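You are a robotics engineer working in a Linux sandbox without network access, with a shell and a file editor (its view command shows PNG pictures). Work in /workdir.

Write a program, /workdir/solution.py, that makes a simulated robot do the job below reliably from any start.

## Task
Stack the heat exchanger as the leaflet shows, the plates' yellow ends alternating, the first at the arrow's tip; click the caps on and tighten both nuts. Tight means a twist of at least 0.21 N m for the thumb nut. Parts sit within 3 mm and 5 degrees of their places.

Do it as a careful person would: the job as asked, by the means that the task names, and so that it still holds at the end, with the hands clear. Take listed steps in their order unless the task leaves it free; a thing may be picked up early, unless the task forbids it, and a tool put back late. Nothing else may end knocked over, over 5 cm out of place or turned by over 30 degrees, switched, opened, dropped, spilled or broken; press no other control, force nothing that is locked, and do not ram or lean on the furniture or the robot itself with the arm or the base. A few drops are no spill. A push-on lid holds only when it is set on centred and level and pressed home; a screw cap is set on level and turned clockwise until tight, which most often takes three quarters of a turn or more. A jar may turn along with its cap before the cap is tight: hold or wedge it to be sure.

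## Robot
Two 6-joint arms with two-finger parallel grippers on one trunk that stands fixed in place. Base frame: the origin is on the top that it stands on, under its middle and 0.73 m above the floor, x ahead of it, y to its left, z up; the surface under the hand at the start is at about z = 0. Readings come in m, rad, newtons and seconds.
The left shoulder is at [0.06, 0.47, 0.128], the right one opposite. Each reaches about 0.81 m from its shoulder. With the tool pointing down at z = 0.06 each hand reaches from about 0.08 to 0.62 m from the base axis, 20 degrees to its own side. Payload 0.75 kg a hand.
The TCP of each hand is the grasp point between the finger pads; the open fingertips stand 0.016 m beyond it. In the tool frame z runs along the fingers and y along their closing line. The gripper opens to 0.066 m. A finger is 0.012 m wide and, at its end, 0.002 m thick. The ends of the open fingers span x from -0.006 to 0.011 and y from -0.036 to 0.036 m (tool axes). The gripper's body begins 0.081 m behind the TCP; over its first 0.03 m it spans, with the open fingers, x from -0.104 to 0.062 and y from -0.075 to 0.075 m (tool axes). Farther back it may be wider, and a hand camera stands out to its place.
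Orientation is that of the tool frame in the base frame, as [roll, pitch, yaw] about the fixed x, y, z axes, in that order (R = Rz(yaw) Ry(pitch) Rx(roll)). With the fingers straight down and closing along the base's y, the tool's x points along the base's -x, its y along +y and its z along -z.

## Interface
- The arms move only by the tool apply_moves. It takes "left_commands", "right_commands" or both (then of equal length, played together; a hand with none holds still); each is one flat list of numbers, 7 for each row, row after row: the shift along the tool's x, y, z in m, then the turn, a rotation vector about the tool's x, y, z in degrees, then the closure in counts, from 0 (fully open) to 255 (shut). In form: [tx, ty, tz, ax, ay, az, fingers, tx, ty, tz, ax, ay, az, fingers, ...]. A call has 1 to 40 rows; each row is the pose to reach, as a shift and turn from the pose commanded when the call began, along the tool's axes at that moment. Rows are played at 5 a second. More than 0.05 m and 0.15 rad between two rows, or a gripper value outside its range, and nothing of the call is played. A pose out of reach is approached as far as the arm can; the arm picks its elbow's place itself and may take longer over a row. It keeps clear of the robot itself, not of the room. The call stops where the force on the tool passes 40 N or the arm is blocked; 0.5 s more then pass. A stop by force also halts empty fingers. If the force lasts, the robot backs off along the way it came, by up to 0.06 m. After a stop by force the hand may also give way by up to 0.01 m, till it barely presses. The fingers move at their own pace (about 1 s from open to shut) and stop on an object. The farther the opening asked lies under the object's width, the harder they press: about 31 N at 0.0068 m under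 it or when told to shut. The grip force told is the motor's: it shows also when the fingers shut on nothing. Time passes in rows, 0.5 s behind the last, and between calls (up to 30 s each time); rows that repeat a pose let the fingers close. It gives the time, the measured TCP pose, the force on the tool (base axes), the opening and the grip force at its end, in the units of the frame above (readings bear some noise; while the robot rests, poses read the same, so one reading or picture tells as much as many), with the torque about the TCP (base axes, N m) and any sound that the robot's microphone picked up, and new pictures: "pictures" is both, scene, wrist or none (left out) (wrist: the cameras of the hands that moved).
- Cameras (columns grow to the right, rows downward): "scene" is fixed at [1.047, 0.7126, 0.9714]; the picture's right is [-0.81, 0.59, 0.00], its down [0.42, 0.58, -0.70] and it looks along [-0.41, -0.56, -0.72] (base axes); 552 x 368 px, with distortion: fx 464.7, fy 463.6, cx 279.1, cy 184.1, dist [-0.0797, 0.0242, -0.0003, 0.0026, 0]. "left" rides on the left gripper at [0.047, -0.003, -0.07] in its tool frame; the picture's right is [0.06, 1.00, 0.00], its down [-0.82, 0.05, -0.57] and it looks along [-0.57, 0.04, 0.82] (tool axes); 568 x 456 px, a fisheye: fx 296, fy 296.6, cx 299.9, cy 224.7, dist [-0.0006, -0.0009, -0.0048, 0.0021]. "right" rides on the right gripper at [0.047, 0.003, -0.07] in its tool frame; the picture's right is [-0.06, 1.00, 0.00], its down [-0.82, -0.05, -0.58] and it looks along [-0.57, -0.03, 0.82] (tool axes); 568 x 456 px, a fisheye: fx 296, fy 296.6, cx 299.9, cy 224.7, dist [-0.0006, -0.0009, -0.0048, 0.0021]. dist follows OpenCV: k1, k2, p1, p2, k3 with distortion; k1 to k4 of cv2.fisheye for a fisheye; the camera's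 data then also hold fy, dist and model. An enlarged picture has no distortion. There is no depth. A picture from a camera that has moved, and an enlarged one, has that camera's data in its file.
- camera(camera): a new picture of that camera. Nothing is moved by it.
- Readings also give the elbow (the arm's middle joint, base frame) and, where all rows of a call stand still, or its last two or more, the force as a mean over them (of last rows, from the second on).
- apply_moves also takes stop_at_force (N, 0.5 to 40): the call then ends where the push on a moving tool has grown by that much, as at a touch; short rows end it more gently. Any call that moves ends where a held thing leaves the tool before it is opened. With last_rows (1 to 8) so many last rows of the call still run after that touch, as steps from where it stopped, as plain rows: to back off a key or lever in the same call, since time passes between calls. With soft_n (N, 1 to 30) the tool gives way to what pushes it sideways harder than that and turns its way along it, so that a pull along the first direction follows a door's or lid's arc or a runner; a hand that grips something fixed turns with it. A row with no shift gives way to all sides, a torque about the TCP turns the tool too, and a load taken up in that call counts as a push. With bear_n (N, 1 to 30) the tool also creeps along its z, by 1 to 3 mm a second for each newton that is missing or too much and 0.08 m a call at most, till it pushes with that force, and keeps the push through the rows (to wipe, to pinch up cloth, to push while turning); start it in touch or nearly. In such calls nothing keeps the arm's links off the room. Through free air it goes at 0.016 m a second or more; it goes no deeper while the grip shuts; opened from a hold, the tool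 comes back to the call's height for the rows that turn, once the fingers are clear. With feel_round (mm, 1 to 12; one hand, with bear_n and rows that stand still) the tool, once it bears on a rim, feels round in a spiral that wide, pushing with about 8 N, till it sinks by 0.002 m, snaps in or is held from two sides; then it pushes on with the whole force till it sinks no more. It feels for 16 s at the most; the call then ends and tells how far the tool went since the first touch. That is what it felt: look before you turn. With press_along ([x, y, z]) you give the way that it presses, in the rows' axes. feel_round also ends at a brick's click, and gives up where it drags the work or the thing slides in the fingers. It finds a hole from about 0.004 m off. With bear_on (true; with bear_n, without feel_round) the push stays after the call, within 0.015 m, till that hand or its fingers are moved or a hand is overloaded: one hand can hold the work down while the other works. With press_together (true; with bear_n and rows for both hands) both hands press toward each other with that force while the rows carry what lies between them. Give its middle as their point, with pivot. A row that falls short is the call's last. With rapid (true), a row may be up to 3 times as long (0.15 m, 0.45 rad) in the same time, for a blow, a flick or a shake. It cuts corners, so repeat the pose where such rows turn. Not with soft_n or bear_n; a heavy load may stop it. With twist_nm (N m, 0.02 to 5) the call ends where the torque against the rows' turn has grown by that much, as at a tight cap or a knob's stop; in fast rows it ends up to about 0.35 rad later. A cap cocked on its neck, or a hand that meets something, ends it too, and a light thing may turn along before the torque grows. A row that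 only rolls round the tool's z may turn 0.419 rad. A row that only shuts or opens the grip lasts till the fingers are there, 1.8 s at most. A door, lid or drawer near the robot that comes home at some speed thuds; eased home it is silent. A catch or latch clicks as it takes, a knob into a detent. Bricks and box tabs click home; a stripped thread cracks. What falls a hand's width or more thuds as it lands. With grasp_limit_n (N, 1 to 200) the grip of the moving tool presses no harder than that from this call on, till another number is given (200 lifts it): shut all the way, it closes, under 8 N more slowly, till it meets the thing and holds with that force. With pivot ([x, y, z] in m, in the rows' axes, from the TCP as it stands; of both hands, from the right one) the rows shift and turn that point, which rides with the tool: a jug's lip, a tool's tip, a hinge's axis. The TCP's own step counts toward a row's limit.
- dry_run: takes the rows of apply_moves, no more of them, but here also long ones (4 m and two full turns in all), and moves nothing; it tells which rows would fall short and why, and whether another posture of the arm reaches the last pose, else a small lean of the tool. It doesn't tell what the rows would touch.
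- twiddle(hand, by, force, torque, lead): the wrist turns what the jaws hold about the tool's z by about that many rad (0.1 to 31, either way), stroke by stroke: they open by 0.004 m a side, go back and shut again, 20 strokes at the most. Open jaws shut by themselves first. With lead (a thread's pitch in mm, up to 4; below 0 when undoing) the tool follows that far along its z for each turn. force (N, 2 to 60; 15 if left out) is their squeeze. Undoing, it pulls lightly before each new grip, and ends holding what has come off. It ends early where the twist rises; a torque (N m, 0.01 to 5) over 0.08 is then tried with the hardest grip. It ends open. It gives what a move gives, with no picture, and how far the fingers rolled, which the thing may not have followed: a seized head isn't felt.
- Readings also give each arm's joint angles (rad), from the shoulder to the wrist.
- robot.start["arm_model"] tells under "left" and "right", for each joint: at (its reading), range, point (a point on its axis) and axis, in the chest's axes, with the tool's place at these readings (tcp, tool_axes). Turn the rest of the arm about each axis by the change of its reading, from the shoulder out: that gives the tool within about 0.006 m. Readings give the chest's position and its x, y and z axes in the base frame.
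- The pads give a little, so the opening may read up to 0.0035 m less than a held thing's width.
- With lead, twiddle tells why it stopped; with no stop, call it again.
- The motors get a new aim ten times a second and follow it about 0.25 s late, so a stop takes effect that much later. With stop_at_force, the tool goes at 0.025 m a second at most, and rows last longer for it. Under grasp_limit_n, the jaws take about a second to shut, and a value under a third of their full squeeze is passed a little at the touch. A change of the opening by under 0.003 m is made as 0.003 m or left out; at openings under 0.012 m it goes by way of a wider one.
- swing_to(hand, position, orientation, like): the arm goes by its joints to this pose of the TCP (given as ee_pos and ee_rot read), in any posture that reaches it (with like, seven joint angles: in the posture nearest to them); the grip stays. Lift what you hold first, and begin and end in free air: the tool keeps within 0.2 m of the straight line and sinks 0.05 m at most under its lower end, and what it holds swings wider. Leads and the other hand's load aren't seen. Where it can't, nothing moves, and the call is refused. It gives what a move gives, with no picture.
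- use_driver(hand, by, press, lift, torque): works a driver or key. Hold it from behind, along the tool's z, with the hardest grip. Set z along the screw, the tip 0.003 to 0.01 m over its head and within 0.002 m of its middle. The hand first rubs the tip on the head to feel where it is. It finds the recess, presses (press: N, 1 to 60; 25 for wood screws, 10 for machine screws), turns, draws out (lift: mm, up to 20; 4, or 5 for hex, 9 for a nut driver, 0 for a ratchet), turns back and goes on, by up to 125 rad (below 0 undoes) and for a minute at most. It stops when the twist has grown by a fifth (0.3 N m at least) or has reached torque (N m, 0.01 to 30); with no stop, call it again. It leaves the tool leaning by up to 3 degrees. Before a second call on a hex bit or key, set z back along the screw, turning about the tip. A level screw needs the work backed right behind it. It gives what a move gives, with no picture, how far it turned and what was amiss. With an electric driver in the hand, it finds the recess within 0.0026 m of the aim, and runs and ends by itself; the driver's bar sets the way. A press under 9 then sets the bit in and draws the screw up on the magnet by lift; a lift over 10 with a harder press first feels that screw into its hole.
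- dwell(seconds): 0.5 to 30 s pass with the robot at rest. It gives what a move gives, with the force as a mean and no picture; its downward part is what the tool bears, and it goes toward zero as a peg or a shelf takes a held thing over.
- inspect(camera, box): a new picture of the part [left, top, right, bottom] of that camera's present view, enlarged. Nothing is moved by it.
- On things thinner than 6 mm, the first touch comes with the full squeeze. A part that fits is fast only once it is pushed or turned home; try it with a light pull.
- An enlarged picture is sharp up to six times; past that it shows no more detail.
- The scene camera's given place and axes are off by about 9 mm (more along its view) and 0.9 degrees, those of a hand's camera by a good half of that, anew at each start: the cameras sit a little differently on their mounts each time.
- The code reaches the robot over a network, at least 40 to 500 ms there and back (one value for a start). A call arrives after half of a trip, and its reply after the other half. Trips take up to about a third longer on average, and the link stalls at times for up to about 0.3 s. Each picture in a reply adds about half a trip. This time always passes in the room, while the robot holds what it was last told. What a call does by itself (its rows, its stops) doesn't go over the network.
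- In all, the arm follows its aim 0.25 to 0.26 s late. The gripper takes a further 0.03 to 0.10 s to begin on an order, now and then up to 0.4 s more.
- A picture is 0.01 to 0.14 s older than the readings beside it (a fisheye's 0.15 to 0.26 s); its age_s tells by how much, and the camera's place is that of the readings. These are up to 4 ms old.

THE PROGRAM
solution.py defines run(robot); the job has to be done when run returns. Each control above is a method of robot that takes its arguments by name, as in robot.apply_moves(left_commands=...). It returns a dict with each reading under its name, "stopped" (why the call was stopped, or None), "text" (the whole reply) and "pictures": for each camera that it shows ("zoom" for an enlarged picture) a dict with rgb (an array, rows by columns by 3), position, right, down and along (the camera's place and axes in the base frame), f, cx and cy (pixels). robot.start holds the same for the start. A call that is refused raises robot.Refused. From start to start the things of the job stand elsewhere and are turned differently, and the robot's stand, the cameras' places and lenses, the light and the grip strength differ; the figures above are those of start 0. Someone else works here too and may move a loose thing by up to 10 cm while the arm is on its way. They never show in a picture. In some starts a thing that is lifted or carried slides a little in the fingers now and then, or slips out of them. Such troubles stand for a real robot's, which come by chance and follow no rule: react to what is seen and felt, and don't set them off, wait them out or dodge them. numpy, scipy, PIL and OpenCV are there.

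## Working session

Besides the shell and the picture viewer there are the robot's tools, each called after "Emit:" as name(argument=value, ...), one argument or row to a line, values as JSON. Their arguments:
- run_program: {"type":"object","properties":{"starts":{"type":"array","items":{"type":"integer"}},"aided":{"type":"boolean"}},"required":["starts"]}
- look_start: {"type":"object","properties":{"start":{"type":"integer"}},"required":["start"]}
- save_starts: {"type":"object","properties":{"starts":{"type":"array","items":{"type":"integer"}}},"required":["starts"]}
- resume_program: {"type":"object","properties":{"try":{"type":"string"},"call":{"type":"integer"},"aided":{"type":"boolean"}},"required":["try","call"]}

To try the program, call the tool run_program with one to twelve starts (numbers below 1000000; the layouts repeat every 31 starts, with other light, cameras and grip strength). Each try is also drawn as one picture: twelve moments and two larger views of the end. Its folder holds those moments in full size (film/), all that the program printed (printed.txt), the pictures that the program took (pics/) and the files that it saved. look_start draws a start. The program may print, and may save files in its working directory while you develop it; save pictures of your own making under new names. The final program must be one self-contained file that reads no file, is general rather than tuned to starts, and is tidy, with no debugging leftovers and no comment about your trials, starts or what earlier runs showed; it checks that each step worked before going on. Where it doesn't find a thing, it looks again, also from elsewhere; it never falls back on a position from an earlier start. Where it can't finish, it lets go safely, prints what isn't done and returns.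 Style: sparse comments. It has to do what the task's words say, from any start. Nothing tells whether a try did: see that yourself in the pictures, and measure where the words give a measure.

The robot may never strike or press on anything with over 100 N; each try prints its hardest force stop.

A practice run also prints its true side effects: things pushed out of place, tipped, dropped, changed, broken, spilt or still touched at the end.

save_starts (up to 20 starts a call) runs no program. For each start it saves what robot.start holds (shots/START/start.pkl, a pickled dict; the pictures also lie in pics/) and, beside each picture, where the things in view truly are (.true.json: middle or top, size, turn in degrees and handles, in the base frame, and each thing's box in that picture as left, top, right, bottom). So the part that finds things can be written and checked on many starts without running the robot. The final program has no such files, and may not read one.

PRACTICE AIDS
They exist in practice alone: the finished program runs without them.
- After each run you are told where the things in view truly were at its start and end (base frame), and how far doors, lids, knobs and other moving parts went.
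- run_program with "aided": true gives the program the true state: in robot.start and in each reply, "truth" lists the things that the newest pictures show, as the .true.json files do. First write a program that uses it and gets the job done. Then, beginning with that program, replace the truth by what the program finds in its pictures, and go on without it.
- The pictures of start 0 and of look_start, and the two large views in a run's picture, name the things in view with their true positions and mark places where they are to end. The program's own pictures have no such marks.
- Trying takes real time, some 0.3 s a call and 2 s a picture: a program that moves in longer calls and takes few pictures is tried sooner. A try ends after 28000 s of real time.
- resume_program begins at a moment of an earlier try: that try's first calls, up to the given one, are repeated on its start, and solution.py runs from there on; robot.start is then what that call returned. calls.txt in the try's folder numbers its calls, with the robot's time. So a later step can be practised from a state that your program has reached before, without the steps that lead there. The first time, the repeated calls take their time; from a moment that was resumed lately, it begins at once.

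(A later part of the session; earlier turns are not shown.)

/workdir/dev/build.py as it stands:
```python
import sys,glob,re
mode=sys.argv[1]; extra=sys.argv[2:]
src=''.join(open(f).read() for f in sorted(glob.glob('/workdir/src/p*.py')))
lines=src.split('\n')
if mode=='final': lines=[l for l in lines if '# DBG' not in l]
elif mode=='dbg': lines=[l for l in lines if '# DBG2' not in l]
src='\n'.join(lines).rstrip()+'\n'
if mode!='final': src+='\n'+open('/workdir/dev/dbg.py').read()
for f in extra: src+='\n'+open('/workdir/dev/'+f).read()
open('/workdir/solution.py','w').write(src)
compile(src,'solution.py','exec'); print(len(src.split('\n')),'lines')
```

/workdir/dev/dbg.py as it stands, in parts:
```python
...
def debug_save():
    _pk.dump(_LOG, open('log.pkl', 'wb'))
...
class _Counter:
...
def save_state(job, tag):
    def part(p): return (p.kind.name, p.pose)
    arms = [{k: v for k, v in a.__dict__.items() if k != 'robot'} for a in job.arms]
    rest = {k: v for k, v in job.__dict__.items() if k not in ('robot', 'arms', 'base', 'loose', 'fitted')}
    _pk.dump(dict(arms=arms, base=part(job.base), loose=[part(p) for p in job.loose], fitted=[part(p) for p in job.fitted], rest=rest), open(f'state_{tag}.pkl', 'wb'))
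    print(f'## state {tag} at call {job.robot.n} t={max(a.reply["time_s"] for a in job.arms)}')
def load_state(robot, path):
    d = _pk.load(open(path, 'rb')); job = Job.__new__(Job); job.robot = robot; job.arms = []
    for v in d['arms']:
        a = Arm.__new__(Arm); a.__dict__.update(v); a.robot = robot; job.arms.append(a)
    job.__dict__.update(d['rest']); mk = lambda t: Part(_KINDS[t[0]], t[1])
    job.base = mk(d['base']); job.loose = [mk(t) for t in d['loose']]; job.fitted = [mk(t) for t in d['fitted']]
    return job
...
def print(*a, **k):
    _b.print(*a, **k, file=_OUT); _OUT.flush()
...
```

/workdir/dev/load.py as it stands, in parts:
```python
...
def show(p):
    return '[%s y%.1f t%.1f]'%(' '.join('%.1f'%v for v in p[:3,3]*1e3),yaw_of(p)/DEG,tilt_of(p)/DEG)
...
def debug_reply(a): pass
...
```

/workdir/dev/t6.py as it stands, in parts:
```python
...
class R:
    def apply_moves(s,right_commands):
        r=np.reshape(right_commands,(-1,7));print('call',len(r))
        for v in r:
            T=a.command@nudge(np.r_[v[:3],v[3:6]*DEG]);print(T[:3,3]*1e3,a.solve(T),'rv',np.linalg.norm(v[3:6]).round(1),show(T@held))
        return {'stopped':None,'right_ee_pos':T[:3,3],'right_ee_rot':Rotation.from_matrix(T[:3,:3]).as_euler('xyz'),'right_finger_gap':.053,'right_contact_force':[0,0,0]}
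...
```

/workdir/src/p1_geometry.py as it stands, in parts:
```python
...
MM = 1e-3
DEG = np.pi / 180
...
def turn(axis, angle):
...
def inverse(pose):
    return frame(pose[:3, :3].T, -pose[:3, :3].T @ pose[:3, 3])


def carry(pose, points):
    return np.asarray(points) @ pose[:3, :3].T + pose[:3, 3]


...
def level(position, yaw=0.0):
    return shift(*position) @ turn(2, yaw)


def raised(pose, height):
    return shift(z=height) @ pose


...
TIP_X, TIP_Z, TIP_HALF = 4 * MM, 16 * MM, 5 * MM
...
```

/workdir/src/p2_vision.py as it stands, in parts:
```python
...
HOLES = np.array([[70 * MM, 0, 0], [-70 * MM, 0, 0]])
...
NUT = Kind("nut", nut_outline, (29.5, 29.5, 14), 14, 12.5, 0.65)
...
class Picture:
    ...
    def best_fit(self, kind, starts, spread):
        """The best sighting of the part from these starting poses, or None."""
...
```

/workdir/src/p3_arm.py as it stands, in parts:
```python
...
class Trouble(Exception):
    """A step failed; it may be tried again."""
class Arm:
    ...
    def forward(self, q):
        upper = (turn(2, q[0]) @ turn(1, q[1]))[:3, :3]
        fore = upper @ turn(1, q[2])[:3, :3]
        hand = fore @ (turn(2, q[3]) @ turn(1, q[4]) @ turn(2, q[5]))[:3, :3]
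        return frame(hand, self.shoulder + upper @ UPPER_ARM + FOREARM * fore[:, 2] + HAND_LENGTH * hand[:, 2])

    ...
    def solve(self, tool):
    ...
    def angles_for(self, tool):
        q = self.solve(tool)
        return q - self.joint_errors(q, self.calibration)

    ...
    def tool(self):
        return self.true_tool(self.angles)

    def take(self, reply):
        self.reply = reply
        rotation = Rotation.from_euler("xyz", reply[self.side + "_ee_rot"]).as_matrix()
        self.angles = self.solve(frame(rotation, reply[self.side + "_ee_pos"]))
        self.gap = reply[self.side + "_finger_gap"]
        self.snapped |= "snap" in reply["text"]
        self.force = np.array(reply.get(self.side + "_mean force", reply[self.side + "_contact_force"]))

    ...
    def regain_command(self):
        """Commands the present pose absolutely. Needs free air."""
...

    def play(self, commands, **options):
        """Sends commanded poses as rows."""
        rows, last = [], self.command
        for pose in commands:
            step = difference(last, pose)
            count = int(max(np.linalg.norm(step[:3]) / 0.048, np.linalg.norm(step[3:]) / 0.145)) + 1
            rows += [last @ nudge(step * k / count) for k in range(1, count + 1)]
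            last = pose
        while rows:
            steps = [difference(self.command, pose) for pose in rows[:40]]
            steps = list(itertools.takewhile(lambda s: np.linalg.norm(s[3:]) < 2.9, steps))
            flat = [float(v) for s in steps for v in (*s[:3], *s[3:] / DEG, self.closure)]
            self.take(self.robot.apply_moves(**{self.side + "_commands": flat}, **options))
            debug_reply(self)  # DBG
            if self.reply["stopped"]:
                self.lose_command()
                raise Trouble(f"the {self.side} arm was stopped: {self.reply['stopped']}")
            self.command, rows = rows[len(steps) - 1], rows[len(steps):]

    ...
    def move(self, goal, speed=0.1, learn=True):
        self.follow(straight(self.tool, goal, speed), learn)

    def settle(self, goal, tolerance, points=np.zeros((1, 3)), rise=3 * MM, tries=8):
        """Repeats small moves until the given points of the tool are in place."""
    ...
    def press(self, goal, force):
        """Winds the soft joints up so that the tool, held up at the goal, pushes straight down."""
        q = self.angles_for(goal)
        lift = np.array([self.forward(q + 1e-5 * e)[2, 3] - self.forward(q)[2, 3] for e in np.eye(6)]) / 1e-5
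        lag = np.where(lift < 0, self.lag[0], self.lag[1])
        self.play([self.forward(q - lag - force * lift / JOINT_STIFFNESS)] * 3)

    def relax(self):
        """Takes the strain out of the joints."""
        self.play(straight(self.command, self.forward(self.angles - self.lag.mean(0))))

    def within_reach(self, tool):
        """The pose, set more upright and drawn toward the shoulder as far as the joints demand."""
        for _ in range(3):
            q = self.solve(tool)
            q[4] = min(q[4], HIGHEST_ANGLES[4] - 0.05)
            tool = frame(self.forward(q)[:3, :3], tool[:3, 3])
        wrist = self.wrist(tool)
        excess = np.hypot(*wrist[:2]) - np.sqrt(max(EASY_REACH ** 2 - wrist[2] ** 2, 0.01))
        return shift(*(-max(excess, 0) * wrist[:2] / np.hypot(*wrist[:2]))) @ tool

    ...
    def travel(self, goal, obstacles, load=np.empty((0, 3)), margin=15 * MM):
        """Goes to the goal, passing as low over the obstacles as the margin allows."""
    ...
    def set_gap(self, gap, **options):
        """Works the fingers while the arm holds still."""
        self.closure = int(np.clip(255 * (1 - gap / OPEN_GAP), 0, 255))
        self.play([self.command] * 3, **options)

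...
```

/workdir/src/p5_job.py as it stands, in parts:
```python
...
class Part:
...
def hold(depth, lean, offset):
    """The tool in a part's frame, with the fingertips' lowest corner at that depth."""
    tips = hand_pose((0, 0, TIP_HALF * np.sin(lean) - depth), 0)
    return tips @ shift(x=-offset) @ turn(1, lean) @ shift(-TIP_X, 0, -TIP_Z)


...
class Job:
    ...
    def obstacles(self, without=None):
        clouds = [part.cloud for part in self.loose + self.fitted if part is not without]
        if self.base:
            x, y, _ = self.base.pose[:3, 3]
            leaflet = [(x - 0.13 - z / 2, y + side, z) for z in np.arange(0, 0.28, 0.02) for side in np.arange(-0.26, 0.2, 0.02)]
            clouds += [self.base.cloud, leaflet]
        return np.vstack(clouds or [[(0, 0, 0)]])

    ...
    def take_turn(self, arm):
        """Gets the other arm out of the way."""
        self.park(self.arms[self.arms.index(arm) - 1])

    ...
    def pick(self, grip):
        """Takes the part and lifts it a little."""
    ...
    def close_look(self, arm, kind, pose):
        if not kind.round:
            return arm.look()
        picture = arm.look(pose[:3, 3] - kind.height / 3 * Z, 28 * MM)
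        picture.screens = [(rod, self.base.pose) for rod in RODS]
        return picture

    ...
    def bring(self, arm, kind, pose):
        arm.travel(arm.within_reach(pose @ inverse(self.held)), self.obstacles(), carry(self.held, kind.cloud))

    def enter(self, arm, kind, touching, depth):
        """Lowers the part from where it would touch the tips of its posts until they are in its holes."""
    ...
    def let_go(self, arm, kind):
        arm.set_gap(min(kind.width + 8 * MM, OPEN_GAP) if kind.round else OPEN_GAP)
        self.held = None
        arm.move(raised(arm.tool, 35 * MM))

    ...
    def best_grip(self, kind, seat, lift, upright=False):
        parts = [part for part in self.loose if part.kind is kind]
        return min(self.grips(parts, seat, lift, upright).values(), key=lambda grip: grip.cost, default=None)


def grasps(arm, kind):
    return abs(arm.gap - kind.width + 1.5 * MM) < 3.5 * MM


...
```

```bash
cd /workdir; cat runs/023_start6/out.txt | cut -c1-600
```

```text
nut: right cost 18 [554.7 -328.4 25.1 y15.0 t0.0] lean 0 to [416.0 -41.5 126.2 y45.0 t0.0]
   new nut [615.3 -329.5 25.6 y0.0 t0.2] s0.76
   before grip [553.0 -329.0 25.7 y15.0 t0.1] -> [552.6 -328.7 26.1 y15.0 t0.2] s0.86 v1.00
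   gripped gap 27.2 force [-2.91 -0.41  1.97] off [-0.2  0.4  0.7  0.1 -4.8 -1.4]
## state nut_held at call 438 t=829.0
   in hand [ 0.2  0.2  1.8  0.1 -0.3 -0. ] s0.82 v0.83 bite 13.6 gap 27.2 force [-5.35 -6.75 -2.59]
   in hand [-0.   0.   0.   0.1 -0.1 -0. ] s0.78 v0.83 bite 13.7 gap 27.2 force [-1.87 -2.22 -1.96]
   in hand [-0.4  0.   0.4  0.1 -0.9 -0. ] s0.77 v0.83 bite 14.0 gap 27.2 force [-5.76 -6.19 -1.39]
rest [-1.9  -0.58 -9.2  -0.1  23.24  1.09] [-5.76 -6.19 -1.39]
   in hand [-0.   0.   0.1  0.1 -0.9 -0. ] s0.75 v0.83 bite 14.1 gap 27.2 force [-3.26 -2.62  4.17]
rest [-1.86 -0.51 -9.24 -0.03 22.38  1.09] [-3.26 -2.62  4.17]
roll 0 [414.1 -42.2 118.8 y22.7 t1.1] [ 5.2  7.4 12.6] [-0.12, 0.09, 0.02]
roll 1 [414.1 -41.6 118.7 y-0.4 t1.1] [3.1 3.5 6.8] [0.15, 0.12, 0.03]
roll 2 [414.2 -41.2 118.6 y-23.2 t1.1] [0.8 2.  4.7] [0.16, -0.05, 0.06]
roll 3 [414.5 -40.4 118.3 y-46.0 t0.9] [ 7.3  8.9 12.1] [-0.02, 0.11, 0.07]
nut [415.6 -40.3 118.8 y-46.0 t0.9] 0.7777777777777778
## state nut_on at call 460 t=850.4
before [414.4 -41.4 122.7 y-135.1 t179.7] 862.7 0.087
time_s: 905.2 / right_ee_pos: [0.4142, -0.0365, 0.0937] / right_ee_rot: [3.135, -0.019, 0.967] / right_contact_force: [-0.7, 1.0, 1.9] / right_torque: [0.0, -0.05, -0.07] / right_finger_gap: 0.0215 / right_grasp_force: 15.3 / right_joint angles: [0.888, 0.794, 0.0, 0.784, -0.005, 1.543, 3.063] / fingers rolled: 3.927 / strokes: 6 / stopped: the arm has no room for the strokes
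after [415.8 -41.9 94.3 y54.3 t179.6]
nut [413.2 -40.7 129.2 y-45.9 t3.9] 0.8245614035087719
before [415.4 -40.5 134.8 y-134.9 t180.0] 928.7 0.084
time_s: 960.8 / right_ee_pos: [0.4171, -0.039, 0.0999] / right_ee_rot: [3.14, -0.082, 0.955] / right_contact_force: [-2.8, 1.5, -1.1] / right_torque: [-0.07, -0.08, -0.06] / right_finger_gap: 0.0219 / right_grasp_force: 12.9 / right_joint angles: [0.878, 0.726, 0.0, 0.892, 0.003, 1.442, 3.063] / fingers rolled: 2.67 / strokes: 5 / stopped: the arm has no room for the strokes
after [418.7 -44.4 100.2 y53.5 t176.2]
nut None None
before [413.1 -41.1 121.1 y-134.7 t178.8] 985.0 0.084
time_s: 1007.4 / right_ee_pos: [0.412, -0.0255, 0.1536] / right_ee_rot: [3.117, -0.07, 1.218] / right_contact_force: [-0.5, 0.8, 0.0] / right_mean force: [-0.24, -0.16, 0.31] / right_torque: [-0.04, 0.04, 0.04] / right_finger_gap: 0.0 / right_grasp_force: 25.6 / right_joint angles: [0.902, 0.812, 0.0, 0.552, -0.002, 1.703, 2.826] / fingers rolled: 2.618 / strokes: 2 / stopped: the grip shut on nothing
after [413.5 -31.2 153.9 y68.7 t176.8]
nut None None
before [415.1 -40.4 128.5 y-135.0 t179.7] 1031.3 0.087
time_s: 1033.4 / right_ee_pos: [0.4137, -0.0347, 0.1281] / right_ee_rot: [-3.133, 0.024, -2.337] / right_contact_force: [-3.2, -4.5, -1.7] / right_mean force: [-4.11, -5.11, -1.56] / right_torque: [0.09, -0.04, 0.02] / right_finger_gap: 0.0 / right_grasp_force: 26.0 / right_joint angles: [0.892, 0.81, 0.0, 0.641, -0.01, 1.669, 0.087] / fingers rolled: 0.0 / strokes: 0 / stopped: the jaws are shut, and hold nothing
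after [415.2 -40.3 128.7 y-135.0 t179.7]
nut None None
before [414.1 -40.4 125.6 y-135.0 t179.7] 1049.7 0.086
time_s: 1051.7 / right_ee_pos: [0.4129, -0.035, 0.1251] / right_ee_rot: [-3.132, 0.024, -2.337] / right_contact_force: [-3.9, -5.0, -2.6] / right_mean force: [-4.6, -5.23, -1.86] / right_torque: [0.08, -0.06, -0.03] / right_finger_gap: 0.0 / right_grasp_force: 25.3 / right_joint angles: [0.894, 0.803, 0.0, 0.665, -0.01, 1.651, 0.086] / fingers rolled: 0.0 / strokes: 0 / stopped: the jaws are shut, and hold nothing
after [414.4 -40.6 125.7 y-135.0 t179.7]
nut None None
before [414.6 -40.5 118.5 y-135.1 t179.9] 1065.5 0.087
time_s: 1067.6 / right_ee_pos: [0.4133, -0.0349, 0.1177] / right_ee_rot: [-3.133, 0.019, -2.339] / right_contact_force: [-3.8, -4.4, -0.3] / right_mean force: [-3.45, -4.32, -1.08] / right_torque: [0.0, 0.01, 0.01] / right_finger_gap: 0.0 / right_grasp_force: 26.3 / right_joint angles: [0.892, 0.805, 0.0, 0.684, -0.01, 1.634, 0.087] / fingers rolled: 0.0 / strokes: 0 / stopped: the jaws are shut, and hold nothing
after [414.8 -40.4 118.3 y-135.1 t179.9]
nut None None
```

```bash
cd /workdir; python3 - <<'E'
p='src/p3_arm.py';s=open(p).read()
s=s.replace('''    def within_reach(''','''    def roll(self, angle, pace, **options):
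        """Turns the hand about its axis. Tells whether it got to the end."""
        count = int(abs(angle) / pace) + 1
        rows = [(0, 0, 0, 0, 0, angle * min(k + 1, count) / count / DEG, self.closure) for k in range(count + 1)]
        self.send(rows, **options)
        if self.reply["stopped"]:
            self.command, self.in_step = self.forward(self.angles), False
        else:
            self.command = self.command @ turn(2, angle)
        return not self.reply["stopped"]

    def within_reach(''')
s=s.replace('''            flat = [float(v) for s in steps for v in (*s[:3], *s[3:] / DEG, self.closure)]
            self.take(self.robot.apply_moves(**{self.side + "_commands": flat}, **options))
            debug_reply(self)  # DBG
''','''            self.send([(*s[:3], *s[3:] / DEG, self.closure) for s in steps], **options)
''')
s=s.replace('''    def play(self''','''    def send(self, rows, **options):
        self.take(self.robot.apply_moves(**{self.side + "_commands": np.ravel(rows).astype(float).tolist()}, **options))
        debug_reply(self)  # DBG

    def play(self''')
s=s.replace('''        self.snapped |=''','''        self.twist = -rotation[:, 2] @ reply[self.side + "_torque"]
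        self.snapped |=''')
open(p,'w').write(s)
E
cat > dev/e14.py <<'E'
def nut_look(job,arm,pose):
    s=job.close_look(arm,NUT,pose).best_fit(NUT,[pose],np.r_[4*MM,4*MM,6*MM,1*DEG,1*DEG,1*DEG])
    print('nut',s and show(s.pose),s and s.score); return s.pose if s else pose
def tighten(job,arm,pose,limit,most):
    S=4.8
    def goal_for(pose):
        goal=level(pose[:3,3])@hold(10*MM,0,-TIP_X)
        return goal@turn(2,-S/2-arm.angles_for(goal)[5])
    arm.set_gap(NUT.width+8*MM)
    arm.travel(raised(goal_for(pose),20*MM),job.obstacles(),margin=8*MM)
    pose=nut_look(job,arm,pose);goal=goal_for(pose)
    arm.move(goal,speed=.03);arm.settle(goal,.6*MM,rise=1.5*MM)
    for k in range(14):
        arm.set_gap(0,grasp_limit_n=limit);a=arm.twist;g=arm.gap
        if not grasps(arm,NUT): raise Trouble('lost')
        if k==0: arm.press(goal,2)
        free=arm.roll(S,.3,twist_nm=.3)
        print(k,'t',arm.reply['time_s'],'gap %.1f %.1f twist %.2f %.2f'%(g*1e3,arm.gap*1e3,a,arm.twist),'q5 %.2f'%arm.angles[5],(arm.tool[:3,3]-goal[:3,3])*1e3,arm.force,arm.reply[arm.side+'_grasp_force'])
        if not free or arm.twist>.2: break
        arm.relax();arm.set_gap(NUT.width+8*MM);arm.roll(-S,.41);b=arm.twist
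        goal=raised(goal,-1.25*MM*S/2/np.pi);arm.move(goal,learn=False)
        print('   back twist %.2f'%b,(arm.tool[:3,3]-goal[:3,3])*1e3);nut_look(job,arm,goal@inverse(hold(10*MM,0,-TIP_X)))
    arm.relax();print('relaxed %.2f'%arm.twist,arm.force);arm.set_gap(0,grasp_limit_n=200)
    for k in range(40):
        arm.roll(.015,.1);print('  fine q5 %.3f cmd %.3f twist %.2f'%(arm.angles[5],arm.solve(arm.command)[5],arm.twist),arm.force)
        if arm.twist>most: break
    arm.relax();job.let_go(arm,NUT);arm.regain_command();nut_look(job,arm,goal@inverse(hold(10*MM,0,-TIP_X)))
def run(robot):
    import traceback
    job=load_state(_Counter(robot),'/workdir/runs/022_start6/state_sleeves.pkl');job.robot.n=426
    try:
        poses=[]
        for h in HOLES:
            seat=level(carry(job.base.pose,h+(89+5)*MM*Z))
            grip=job.best_grip(NUT,seat,19*MM);arm=grip.arm
            job.pick(grip);touching=arm.aim_off@raised(grip.seat,9*MM)
            job.bring(arm,NUT,raised(touching,13*MM));job.enter(arm,NUT,touching,8*MM)
            job.let_go(arm,NUT);poses.append(nut_look(job,arm,arm.aim_off@grip.seat));job.fitted.append(Part(NUT,grip.seat))
        save_state(job,'nuts_on')
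        for arm,pose,limit,most in zip(job.arms[::-1],poses,(15,200),(.5,.9)):
            job.take_turn(arm);tighten(job,arm,pose,limit,most)
    except Exception: print(traceback.format_exc()); _b.print(traceback.format_exc()[-200:])
    debug_save()
E
python3 dev/build.py dbg e14.py
```

```text
1309 lines
```

Emit:
resume_program(
  try="022_start6",
  call=426,
)

```text
start 6: the program ran to its end; ended at 1111 s after 213 calls; force stops 0; side effects: none; picture: runs/024_start6/film.png
truly, at the start (base frame, m): chevron plate middle [0.415, -0.13, 0.023], turned 180.0 degrees; chevron plate middle [0.415, -0.213, 0.023], turned 180.0 degrees; chevron plate middle [0.415, -0.296, 0.023], turned 0.0 degrees; chevron plate middle [0.415, -0.379, 0.023], turned 180.0 degrees; chevron plate middle [0.415, 0.19, 0.023], turned 0.0 degrees; chevron plate middle [0.415, 0.273, 0.023], turned 180.0 degrees; chevron plate middle [0.415, 0.356, 0.023], turned 0.0 degrees; chevron plate middle [0.415, 0.439, 0.023], turned 0.0 degrees; chevron plate middle [0.58, -0.07, 0.023], turned 90.0 degrees; cover plate middle [0.58, 0.13, 0.033], turned 90.0 degrees; spacer sleeve middle [0.555, -0.21, 0.025], turned 90.0 degrees; spacer sleeve middle [0.555, -0.265, 0.025], turned 90.0 degrees; thumb nut middle [0.555, -0.325, 0.019], turned 90.0 degrees; thumb nut middle [0.617, -0.325, 0.019], turned 90.0 degrees; port cap middle [0.55, 0.27, 0.021], turned 90.0 degrees; port cap middle [0.55, 0.325, 0.021], turned 90.0 degrees
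truly, at the end (base frame, m): chevron plate middle [0.415, 0.03, 0.047], turned -90.0 degrees; chevron plate middle [0.415, 0.031, 0.055], turned -90.0 degrees; chevron plate middle [0.415, 0.031, 0.04], turned -90.0 degrees; chevron plate middle [0.415, 0.031, 0.043], turned 90.0 degrees; chevron plate middle [0.414, 0.031, 0.059], turned 90.0 degrees; chevron plate middle [0.415, 0.03, 0.032], turned -90.0 degrees; chevron plate middle [0.414, 0.031, 0.051], turned 90.0 degrees; chevron plate middle [0.415, 0.03, 0.028], turned 90.0 degrees; chevron plate middle [0.415, 0.031, 0.036], turned 90.0 degrees; cover plate middle [0.415, 0.03, 0.073], turned 90.0 degrees; spacer sleeve middle [0.414, 0.101, 0.084], turned -165.0 degrees; spacer sleeve middle [0.414, -0.039, 0.085], turned 30.0 degrees; thumb nut middle [0.415, -0.039, 0.11], turned -114.0 degrees; thumb nut middle [0.415, 0.101, 0.104], turned 11.0 degrees; port cap middle [0.401, -0.007, 0.081], turned -135.0 degrees; port cap middle [0.429, -0.007, 0.081], turned -120.0 degrees
```

```bash
cd /workdir; cat runs/024_start6/out.txt | cut -c1-300
```

```text
nut: right cost 15 [554.7 -328.4 25.1 y15.0 t0.0] lean 8 to [416.0 -41.5 119.2 y-75.0 t0.0]
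   new nut [615.1 -329.2 25.9 y0.0 t0.2] s0.79
   before grip [553.0 -328.8 25.9 y15.0 t0.1] -> [552.9 -328.7 26.1 y15.0 t0.1] s0.83 v1.00
   gripped gap 27.4 force [0.37 0.55 7.22] off [0.3 0.7 1.1 1.5 0.8 0.6]
   in hand [-0.6  0.2  0.4  0.  -0.5 -0. ] s0.77 v0.83 bite 13.9 gap 27.4 force [3.62 4.19 0.39]
   hover [[0.3, -0.4, 7.0]]
   in hand [ 0.  -0.  -0.1  0.  -0.8  0. ] s0.92 v0.83 bite 13.9 gap 27.4 force [4.88 5.89 0.29]
   entered [[-0.1, -0.2, -4.3]]
nut [415.1 -41.1 118.5 y-75.0 t0.0] 0.7083333333333334
nut: right cost 43 [615.1 -329.2 25.9 y-90.0 t0.2] lean 40 to [416.9 98.5 119.2 y-150.0 t0.0]
   before grip [615.6 -329.0 26.4 y-90.0 t0.2] -> [615.2 -329.0 26.6 y-90.0 t0.2] s0.72 v1.00
   gripped gap 27.9 force [ 4.45 -0.24 -0.38] off [-0.7 -0.3 -0.9 -2.8  0.3 -1.2]
   in hand [-0.4  0.  -1.1 -0.   0.3  0. ] s0.77 v0.90 bite 11.5 gap 27.7 force [ 1.89  3.96 -1.12]
   hover [[-0.2, 0.7, 7.5]]
   in hand [-0.   0.   0.4 -0.   0.8 -0. ] s0.68 v0.90 bite 11.9 gap 27.7 force [0.78 1.36 1.28]
   entered [[0.7, -0.9, -9.0]]
nut [416.6 98.1 118.9 y-150.0 t0.2] 0.6666666666666666
## state nuts_on at call 465 t=875.1
nut [416.0 -41.9 118.3 y-75.0 t0.1] 0.9583333333333334
0 t 889.5 gap 28.3 28.3 twist 0.00 0.06 q5 2.39 [-0.93  0.24 -5.63] [3.4 5.1 2.8] 12.4
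   back twist -0.03 [ 0.45 -0.39  1.16]
nut [415.8 -41.8 117.4 y-172.7 t0.4] 0.875
   reply: stopped in row 15 (right hand): the held thing left the tool; the commanded pose is now the measured one
1 t 902.0 gap 27.7 0.0 twist 0.08 0.02 q5 1.64 [ 1.04  0.37 11.06] [-2.3 -2.4 -1.7] 0.0
relaxed -0.01 [ 2.9  3.6 -0.5]
  fine q5 1.642 cmd 1.652 twist -0.02 [ 0.4  0.1 -2.1]
  fine q5 1.657 cmd 1.667 twist 0.01 [ 0.9 -0.2 -1.2]
  fine q5 1.675 cmd 1.682 twist 0.01 [2.1 3.8 0.7]
  fine q5 1.690 cmd 1.697 twist 0.04 [6.  6.9 1.2]
  fine q5 1.706 cmd 1.712 twist 0.01 [-0.5 -1.1 -1.9]
  fine q5 1.721 cmd 1.727 twist 0.03 [ 2.   2.  -0.5]
  fine q5 1.738 cmd 1.742 twist -0.01 [ 1.4  1.9 -0.2]
  fine q5 1.752 cmd 1.757 twist -0.02 [-0.7 -1.  -1.4]
  fine q5 1.767 cmd 1.772 twist 0.03 [ 2.3  4.  -0.4]
  fine q5 1.784 cmd 1.787 twist 0.03 [2.3 2.7 0.6]
  fine q5 1.796 cmd 1.802 twist 0.03 [-1.7 -1.2 -2.2]
  fine q5 1.811 cmd 1.817 twist 0.01 [-2.2 -2.9 -2. ]
  fine q5 1.828 cmd 1.832 twist -0.05 [ 2.   1.5 -0.2]
  fine q5 1.841 cmd 1.847 twist 0.03 [ 2.2  1.3 -0.4]
  fine q5 1.857 cmd 1.862 twist 0.01 [-0.9 -2.7 -2. ]
  fine q5 1.870 cmd 1.877 twist 0.01 [-0.2 -1.  -1.1]
  fine q5 1.886 cmd 1.892 twist -0.01 [4.7 6.3 1.7]
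  fine q5 1.901 cmd 1.907 twist -0.00 [-0.9 -1.2 -1.6]
  fine q5 1.915 cmd 1.922 twist 0.02 [-1.1 -1.9 -1.2]
  fine q5 1.934 cmd 1.937 twist -0.01 [ 0.3  1.1 -0.2]
  fine q5 1.952 cmd 1.952 twist 0.03 [ 0.5  0.9 -0.9]
  fine q5 1.960 cmd 1.967 twist 0.02 [ 0.9  1.2 -0.7]
  fine q5 1.973 cmd 1.982 twist 0.02 [3.2 4.7 1. ]
  fine q5 1.987 cmd 1.997 twist 0.02 [0.9 1.6 0.4]
  fine q5 2.004 cmd 2.012 twist -0.00 [-3.4 -3.1 -2.9]
  fine q5 2.020 cmd 2.027 twist -0.02 [2.4 1.6 0.7]
  fine q5 2.034 cmd 2.042 twist 0.02 [-3.8 -3.6 -1.6]
  fine q5 2.053 cmd 2.057 twist 0.00 [2.2 1.5 0.4]
  fine q5 2.069 cmd 2.072 twist 0.02 [ 0.2  1.  -0.1]
  fine q5 2.085 cmd 2.087 twist -0.01 [ 0.8  0.8 -0.1]
  fine q5 2.102 cmd 2.102 twist -0.03 [-1.2 -2.2 -2.1]
  fine q5 2.113 cmd 2.117 twist 0.01 [2.4 3.4 0.4]
  fine q5 2.130 cmd 2.132 twist 0.02 [1.3 2.1 0.7]
  fine q5 2.141 cmd 2.147 twist 0.03 [1.4 2.8 0.1]
  fine q5 2.155 cmd 2.162 twist -0.04 [-2.6 -2.5 -2.3]
  fine q5 2.171 cmd 2.177 twist 0.01 [-2.9 -4.  -1.9]
  fine q5 2.190 cmd 2.192 twist 0.02 [ 1.2  0.1 -0.2]
  fine q5 2.205 cmd 2.207 twist 0.00 [3.6 6.3 2.1]
  fine q5 2.218 cmd 2.222 twist 0.04 [1.1 2.  0.9]
  fine q5 2.234 cmd 2.237 twist 0.01 [-1.  -1.8 -2.1]
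nut [416.1 -41.2 116.9 y-172.7 t0.2] 0.7083333333333334
nut [415.9 98.0 118.5 y-150.0 t0.1] 0.9305555555555556
0 t 971.2 gap 27.9 27.7 twist -0.01 0.04 q5 2.40 [ 0.74  0.67 -2.02] [ 0.7 -1.2  6.4] 33.0
   back twist 0.01 [0.73 0.38 1.24]
nut [415.7 97.7 117.6 y89.6 t0.2] 0.7916666666666666
1 t 983.4 gap 27.4 27.4 twist 0.02 0.01 q5 2.39 [0.64 0.78 1.03] [ 1.9 -2.4 -0.3] 32.6
   back twist -0.03 [ 0.43 -0.03 -0.11]
nut [415.7 98.1 115.9 y89.6 t0.4] 0.75
2 t 995.8 gap 27.2 27.2 twist 0.09 0.01 q5 2.40 [ 1.14  0.67 -1.11] [ 1.3 -1.6  5.2] 33.5
   back twist -0.00 [-0.05  0.77 -1.17]
nut [415.9 98.1 115.2 y89.6 t0.6] 0.7777777777777778
3 t 1007.9 gap 27.4 27.2 twist -0.05 0.02 q5 2.39 [ 0.15  0.56 -1.96] [ 1.5 -1.4 -1. ] 33.1
   back twist -0.03 [-0.27 -0.33  1.09]
nut [415.5 98.2 114.6 y89.6 t0.4] 0.7288135593220338
4 t 1020.1 gap 27.4 27.2 twist -0.00 0.05 q5 2.40 [2.33 0.46 0.51] [ 0.1 -0.3  0.1] 33.3
   back twist 0.01 [ 0.04  0.06 -0.57]
nut [416.3 98.4 112.9 y89.6 t0.8] 0.7592592592592593
5 t 1032.3 gap 27.7 27.7 twist -0.02 0.04 q5 2.39 [ 0.45  0.76 -1.47] [-1.5  1.7  0.9] 32.9
   back twist 0.01 [ 0.07  1.56 -2.13]
nut [415.3 98.3 112.2 y89.6 t0.5] 0.7543859649122807
6 t 1044.4 gap 27.9 27.9 twist 0.06 0.07 q5 2.40 [-0.34  0.95 -2.81] [ 1.2 -0.5  0.2] 33.7
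   back twist -0.01 [ 0.73 -0.55  0.05]
nut [415.7 98.5 111.1 y89.6 t0.7] 0.7272727272727273
7 t 1057.3 gap 27.9 27.2 twist -0.00 0.15 q5 2.38 [2.25 0.74 0.07] [ 2.2 -2.  -1.4] 33.4
   back twist 0.02 [-0.23  1.36 -0.61]
nut [416.0 98.4 110.2 y89.6 t0.7] 0.7090909090909091
   reply: stopped in row 3 (left hand): the torque grew by the amount asked; the commanded pose is now the measured one
8 t 1066.3 gap 27.2 27.7 twist -0.06 -0.23 q5 -2.25 [ 0.13 -1.25 -0.41] [ 1.1 -2.7 -1. ] 33.6
relaxed -0.10 [ 3.3 -5.7 -9.9]
  fine q5 -2.264 cmd -2.238 twist 0.05 [ -0.8  -0.1 -15.3]
  fine q5 -2.257 cmd -2.223 twist 0.12 [ -1.8   0.3 -13.6]
  fine q5 -2.244 cmd -2.208 twist 0.15 [ 1.2 -3.4 -9.7]
  fine q5 -2.231 cmd -2.193 twist 0.18 [ -0.9  -0.5 -13.4]
  fine q5 -2.221 cmd -2.178 twist 0.22 [ -1.6  -0.4 -13.2]
  fine q5 -2.200 cmd -2.163 twist 0.24 [  0.7  -3.5 -11. ]
  fine q5 -2.190 cmd -2.148 twist 0.21 [ -1.2  -0.6 -13.9]
  fine q5 -2.171 cmd -2.133 twist 0.24 [ -1.4   0.2 -13.4]
  fine q5 -2.160 cmd -2.118 twist 0.21 [ -1.   -0.7 -13.4]
  fine q5 -2.141 cmd -2.103 twist 0.22 [ -0.6  -0.8 -13.7]
  fine q5 -2.130 cmd -2.088 twist 0.23 [ -1.5  -0.6 -13.2]
  fine q5 -2.111 cmd -2.073 twist 0.22 [ 2.6 -5.  -7.9]
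  fine q5 -2.099 cmd -2.058 twist 0.21 [ -1.1  -1.  -13. ]
  fine q5 -2.094 cmd -2.043 twist 0.31 [ 3.2 -4.9 -8. ]
  fine q5 -2.067 cmd -2.028 twist 0.26 [ 1.1 -4.  -8.8]
  fine q5 -2.049 cmd -2.013 twist 0.05 [ 3.5 -4.9 -7.4]
  fine q5 -2.032 cmd -1.998 twist 0.11 [ 3.9 -5.6 -8.8]
  fine q5 -2.021 cmd -1.983 twist 0.15 [ -1.3  -1.8 -12.1]
  fine q5 -2.001 cmd -1.968 twist 0.12 [ 2.2 -5.1 -8.6]
  fine q5 -1.990 cmd -1.953 twist 0.16 [ 3.  -5.4 -8.2]
  fine q5 -1.973 cmd -1.938 twist 0.13 [ 1.8 -5.2 -8.8]
  fine q5 -1.955 cmd -1.923 twist 0.11 [ 2.9 -5.8 -9.2]
  fine q5 -1.946 cmd -1.908 twist 0.18 [ 3.2 -7.5 -8.3]
  fine q5 -1.927 cmd -1.893 twist 0.19 [ 2.1 -5.6 -9.4]
  fine q5 -1.913 cmd -1.878 twist 0.24 [ 1.7 -6.5 -8.8]
  fine q5 -1.900 cmd -1.863 twist 0.26 [ 3.2 -7.7 -6.6]
  fine q5 -1.888 cmd -1.848 twist 0.24 [  0.  -3. -10.]
  fine q5 -1.875 cmd -1.833 twist 0.27 [-0.3 -3.8 -9.7]
  fine q5 -1.861 cmd -1.818 twist 0.25 [-1.8 -3.4 -9.7]
  fine q5 -1.852 cmd -1.803 twist 0.30 [ -0.6  -3.8 -10.7]
  fine q5 -1.830 cmd -1.788 twist 0.29 [-0.9 -3.1 -9.6]
  fine q5 -1.822 cmd -1.773 twist 0.29 [ -1.7  -3.2 -11.1]
  fine q5 -1.787 cmd -1.758 twist 0.09 [ -2.1  -2.6 -11.1]
  fine q5 -1.779 cmd -1.743 twist 0.18 [ -4.1  -0.1 -13.6]
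  fine q5 -1.769 cmd -1.728 twist 0.20 [-2.2 -3.2 -9.8]
  fine q5 -1.731 cmd -1.713 twist -0.09 [ -3.7  -0.6 -10.2]
  fine q5 -1.719 cmd -1.698 twist -0.10 [ -4.4  -2.1 -10.7]
  fine q5 -1.707 cmd -1.683 twist -0.06 [ -4.5  -2.5 -11.3]
  fine q5 -1.685 cmd -1.668 twist -0.04 [ -6.6   0.3 -14.8]
  fine q5 -1.674 cmd -1.653 twist -0.04 [-4.  -2.1 -8.2]
nut [414.1 96.9 114.9 y89.6 t0.7] 0.7704918032786885
```

```bash
cd /workdir; python3 - <<'E'
s=open('dev/e14.py').read()
a=s.index('def tighten');b=s.index('def run(')
s=s[:a]+'''def true_nut(job,arm,pose):
    t=job.robot.camera(camera=arm.side)['truth']
    t=t if isinstance(t,list) else t.get('things',t)
    n=[x for x in t if 'nut' in str(x.get('name',x))]
    if not hasattr(job,'said'): job.said=1;print(n)
    try:
        x=min(n,key=lambda x:abs(x['middle'][1]-pose[1,3]));return 'z %.4f yaw %s'%(x['middle'][2],[v for k,v in x.items() if 'turn' in k or 'yaw' in k])
    except Exception as e: return str(n)[:200]
def tighten(job,arm,pose,limit,most):
    S=4.8
    def goal_for(pose):
        goal=level(pose[:3,3])@hold(11*MM,0,-TIP_X)
        return goal@turn(2,-S/2-arm.angles_for(goal)[5])
    arm.set_gap(NUT.width+8*MM)
    arm.travel(raised(goal_for(pose),20*MM),job.obstacles(),margin=8*MM)
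    pose=nut_look(job,arm,pose);goal=goal_for(pose)
    arm.move(goal,speed=.03);peak=0
    for k in range(12):
        arm.settle(goal,.8*MM,rise=1.5*MM)
        arm.set_gap(0);arm.relax();a=arm.twist;g=arm.gap
        if not grasps(arm,NUT): raise Trouble('lost')
        n=1 if k<6 else 8
        for j in range(n):
            arm.roll(S/n,.3)
            print(k,'gap %.1f twist %.2f dq %.0f'%(arm.gap*1e3,arm.twist,1e3*(arm.solve(arm.command)[5]-arm.angles[5])),'q5 %.0f'%(arm.angles[5]/DEG),np.round((arm.tool[:3,3]-goal[:3,3])*1e3,1),np.round(arm.force),true_nut(job,arm,pose))
            peak=max(peak,arm.twist)
            if peak>most: break
        arm.relax();arm.set_gap(NUT.width+8*MM)
        if peak>most: break
        arm.roll(-S,.41)
        if k<8: goal=raised(goal,-1.25*MM*S/2/np.pi)
    print('end',true_nut(job,arm,pose))
    job.let_go(arm,NUT);nut_look(job,arm,goal@inverse(hold(11*MM,0,-TIP_X)))
'''+s[b:]
s=s.replace("(15,200),(.5,.9)","(200,200),(.45,.9)")
open('dev/e15.py','w').write(s)
E
python3 dev/build.py dbg e15.py; python3 -c "
import json;d=json.load(open('/workdir/'+__import__('glob').glob('shots/*/pics/*true.json')[0]));print(str(d)[:600])"
```

```text
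1318 lines
{'time_s': 0.0, 'things': [{'name': 'chevron plate', 'centre': [0.415, -0.13, 0.023], 'size': [0.16, 0.054, 0.004], 'yaw': 180.0, 'tilt': 0, 'foot_top_z': [0.021, 0.025], 'box': [252, 130, 306, 162]}, {'name': 'chevron plate', 'centre': [0.415, -0.213, 0.023], 'size': [0.16, 0.054, 0.004], 'yaw': 180.0, 'tilt': 0, 'foot_top_z': [0.021, 0.025], 'box': [237, 115, 289, 146]}, {'name': 'chevron plate', 'centre': [0.415, -0.296, 0.023], 'size': [0.16, 0.054, 0.004], 'yaw': 0.0, 'tilt': 0, 'foot_top_z': [0.021, 0.025], 'box': [223, 102, 274, 131]}, {'name': 'chevron plate', 'centre': [0.415, -0.379,
```

```bash
cd /workdir; sed -i "s/x\['middle'\]/x['centre']/g" dev/e15.py; python3 dev/build.py dbg e15.py
```

```text
1318 lines
```

Emit:
resume_program(
  try="022_start6",
  call=426,
  aided=true,
)

```text
start 6: the program ran to its end; ended at 854 s after 28 calls; force stops 0; side effects: none; picture: runs/025_start6/film.png
truly, at the start (base frame, m): chevron plate middle [0.415, -0.13, 0.023], turned 180.0 degrees; chevron plate middle [0.415, -0.213, 0.023], turned 180.0 degrees; chevron plate middle [0.415, -0.296, 0.023], turned 0.0 degrees; chevron plate middle [0.415, -0.379, 0.023], turned 180.0 degrees; chevron plate middle [0.415, 0.19, 0.023], turned 0.0 degrees; chevron plate middle [0.415, 0.273, 0.023], turned 180.0 degrees; chevron plate middle [0.415, 0.356, 0.023], turned 0.0 degrees; chevron plate middle [0.415, 0.439, 0.023], turned 0.0 degrees; chevron plate middle [0.58, -0.07, 0.023], turned 90.0 degrees; cover plate middle [0.58, 0.13, 0.033], turned 90.0 degrees; spacer sleeve middle [0.555, -0.21, 0.025], turned 90.0 degrees; spacer sleeve middle [0.555, -0.265, 0.025], turned 90.0 degrees; thumb nut middle [0.555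, -0.325, 0.019], turned 90.0 degrees; thumb nut middle [0.617, -0.325, 0.019], turned 90.0 degrees; port cap middle [0.55, 0.27, 0.021], turned 90.0 degrees; port cap middle [0.55, 0.325, 0.021], turned 90.0 degrees
truly, at the end (base frame, m): chevron plate middle [0.415, 0.029, 0.048], turned -90.0 degrees; chevron plate middle [0.415, 0.03, 0.056], turned -90.0 degrees; chevron plate middle [0.415, 0.03, 0.04], turned -90.0 degrees; chevron plate middle [0.415, 0.03, 0.044], turned 90.0 degrees; chevron plate middle [0.414, 0.031, 0.06], turned 90.0 degrees; chevron plate middle [0.415, 0.03, 0.032], turned -90.0 degrees; chevron plate middle [0.415, 0.03, 0.052], turned 90.0 degrees; chevron plate middle [0.415, 0.029, 0.028], turned 90.0 degrees; chevron plate middle [0.415, 0.03, 0.036], turned 90.0 degrees; cover plate middle [0.416, 0.029, 0.074], turned 90.0 degrees; spacer sleeve middle [0.414, 0.1, 0.085], turned -165.0 degrees; spacer sleeve middle [0.415, -0.04, 0.085], turned 30.0 degrees; thumb nut middle [0.415, -0.04, 0.111], turned 0.0 degrees; thumb nut middle [0.607, -0.302, 0.019], turned 106.0 degrees; port cap middle [0.401, -0.008, 0.081], turned -135.0 degrees; port cap middle [0.429, -0.008, 0.081], turned -120.0 degrees
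side} arm was stopped: {self.reply['stopped']}")
<run_path>.Trouble: the right arm was stopped: stopped in row 9 (right hand): the held thing left the tool; the commanded pose is now the measured one
```

```bash
cd /workdir; sed -n '/nuts_on/,$p' runs/025_start6/out.txt | cut -c1-260
```

```text
(no output)
```

```bash
cd /workdir; cat runs/025_start6/out.txt | cut -c1-200 | head -20; tail -5 runs/025_start6/calls.txt
```

```text
nut: right cost 15 [554.7 -328.4 25.1 y15.0 t0.0] lean 8 to [416.0 -41.5 119.2 y-75.0 t0.0]
   new nut [615.5 -329.3 25.7 y0.0 t0.1] s0.76
   before grip [553.1 -329.0 25.9 y15.0 t0.1] -> [552.9 -328.7 26.0 y15.0 t0.1] s0.83 v1.00
   gripped gap 27.4 force [-1.06  0.05  6.38] off [ 0.5 -0.   1.1 -0.  -1.2  0.5]
   in hand [-0.6  0.2  0.6  0.  -0.6 -0. ] s0.78 v0.83 bite 14.1 gap 27.4 force [4.81 5.52 0.76]
   hover [[0.1, -0.6, 6.2]]
   in hand [ 0.1 -0.  -0.2  0.  -1.3  0. ] s0.90 v0.83 bite 13.9 gap 27.4 force [ 4.36  5.33 -0.52]
   entered [[-0.2, -0.4, -3.5]]
nut [415.3 -41.0 118.1 y-75.0 t0.1] 0.7222222222222222
nut: right cost 43 [615.5 -329.3 25.7 y-90.0 t0.1] lean 40 to [416.9 98.5 119.2 y-150.0 t0.0]
   before grip [615.5 -329.0 26.3 y-90.0 t0.1] -> [615.1 -329.2 26.2 y-90.0 t0.0] s0.65 v1.00
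   gripped gap 27.9 force [-1.16 -0.58  2.33] off [ 0.1  0.4 -0.5  2.5 -1.9  1.3]
   reply: stopped in row 9 (right hand): the held thing left the tool; the commanded pose is now the measured one
Traceback (most recent call last):
  File "solution.py", line 1311, in run
    job.bring(arm,NUT,raised(touching,13*MM));job.enter(arm,NUT,touching,8*MM)
    ~~~~~~~~~^^^^^^^^^^^^^^^^^^^^^^^^^^^^^^^^
  File "solution.py", line 1129, in bring
    arm.travel(arm.within_reach(pose @ inverse(self.held)), self.obstacles(), carry(self.held, kind.cloud))
    ~~~~~~~~~~^^^^^^^^^^^^^^^^^^^^^^^^^^^^^^^^^^^^^^^^^^^^^^^^^^^^^^^^^^^^^^^^^^^^^^^^^^^^^^^^^^^^^^^^^^^^^
450 845.4 s inspect
451 847.5 s apply_moves
452 849.0 s apply_moves
453 850.4 s apply_moves
454 853.6 s apply_moves
```

```bash
cd /workdir; python3 - <<'E'
s=open('dev/e15.py').read()
s=s.replace("            job.bring(arm,NUT,raised(touching,13*MM));job.enter(arm,NUT,touching,8*MM)\n","""            try: job.bring(arm,NUT,raised(touching,13*MM));job.enter(arm,NUT,touching,8*MM)
            except Trouble: arm.move(raised(arm.tool,.05));arm.regain_command();break
""").replace("(.45,.9)","(.9,.45)")
open('dev/e15.py','w').write(s)
E
python3 dev/build.py dbg e15.py
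```

```text
1319 lines
```

Emit:
resume_program(
  try="022_start6",
  call=426,
  aided=true,
)

```text
start 6: the program ran to its end; ended at 1054 s after 185 calls; force stops 0; side effects: hx nut1 is still touched; picture: runs/026_start6/film.png
truly, at the start (base frame, m): chevron plate middle [0.415, -0.13, 0.023], turned 180.0 degrees; chevron plate middle [0.415, -0.213, 0.023], turned 180.0 degrees; chevron plate middle [0.415, -0.296, 0.023], turned 0.0 degrees; chevron plate middle [0.415, -0.379, 0.023], turned 180.0 degrees; chevron plate middle [0.415, 0.19, 0.023], turned 0.0 degrees; chevron plate middle [0.415, 0.273, 0.023], turned 180.0 degrees; chevron plate middle [0.415, 0.356, 0.023], turned 0.0 degrees; chevron plate middle [0.415, 0.439, 0.023], turned 0.0 degrees; chevron plate middle [0.58, -0.07, 0.023], turned 90.0 degrees; cover plate middle [0.58, 0.13, 0.033], turned 90.0 degrees; spacer sleeve middle [0.555, -0.21, 0.025], turned 90.0 degrees; spacer sleeve middle [0.555, -0.265, 0.025], turned 90.0 degrees; thumb nut middle [0.555, -0.325, 0.019], turned 90.0 degrees; thumb nut middle [0.617, -0.325, 0.019], turned 90.0 degrees; port cap middle [0.55, 0.27, 0.021], turned 90.0 degrees; port cap middle [0.55, 0.325, 0.021], turned 90.0 degrees
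truly, at the end (base frame, m): chevron plate middle [0.42, 0.055, 0.051], turned -92.0 degrees; chevron plate middle [0.421, 0.055, 0.059], turned -92.0 degrees; chevron plate middle [0.419, 0.055, 0.043], turned -92.0 degrees; chevron plate middle [0.42, 0.056, 0.047], turned 88.0 degrees; chevron plate middle [0.421, 0.056, 0.063], turned 88.0 degrees; chevron plate middle [0.418, 0.055, 0.035], turned -92.0 degrees; chevron plate middle [0.42, 0.055, 0.055], turned 88.0 degrees; chevron plate middle [0.418, 0.054, 0.032], turned 88.0 degrees; chevron plate middle [0.418, 0.055, 0.039], turned 88.0 degrees; cover plate middle [0.423, 0.054, 0.077], turned 88.0 degrees; spacer sleeve middle [0.427, 0.125, 0.088], turned -166.0 degrees; spacer sleeve middle [0.421, -0.015, 0.087], turned 28.0 degrees; thumb nut middle [0.424, -0.015, 0.107], turned 81.0 degrees; thumb nut middle [0.429, 0.125, 0.114], turned 20.0 degrees; port cap middle [0.409, 0.018, 0.085], turned -137.0 degrees; port cap middle [0.437, 0.017, 0.082], turned -121.0 degrees
~~~~~^^^^^^^^^^^^^^^^^^^^^^^^^
  File "solution.py", line 1289, in tighten
    if not grasps(arm,NUT): raise Trouble('lost')
                            ^^^^^^^^^^^^^^^^^^^^^
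<run_path>.Trouble: lost
```

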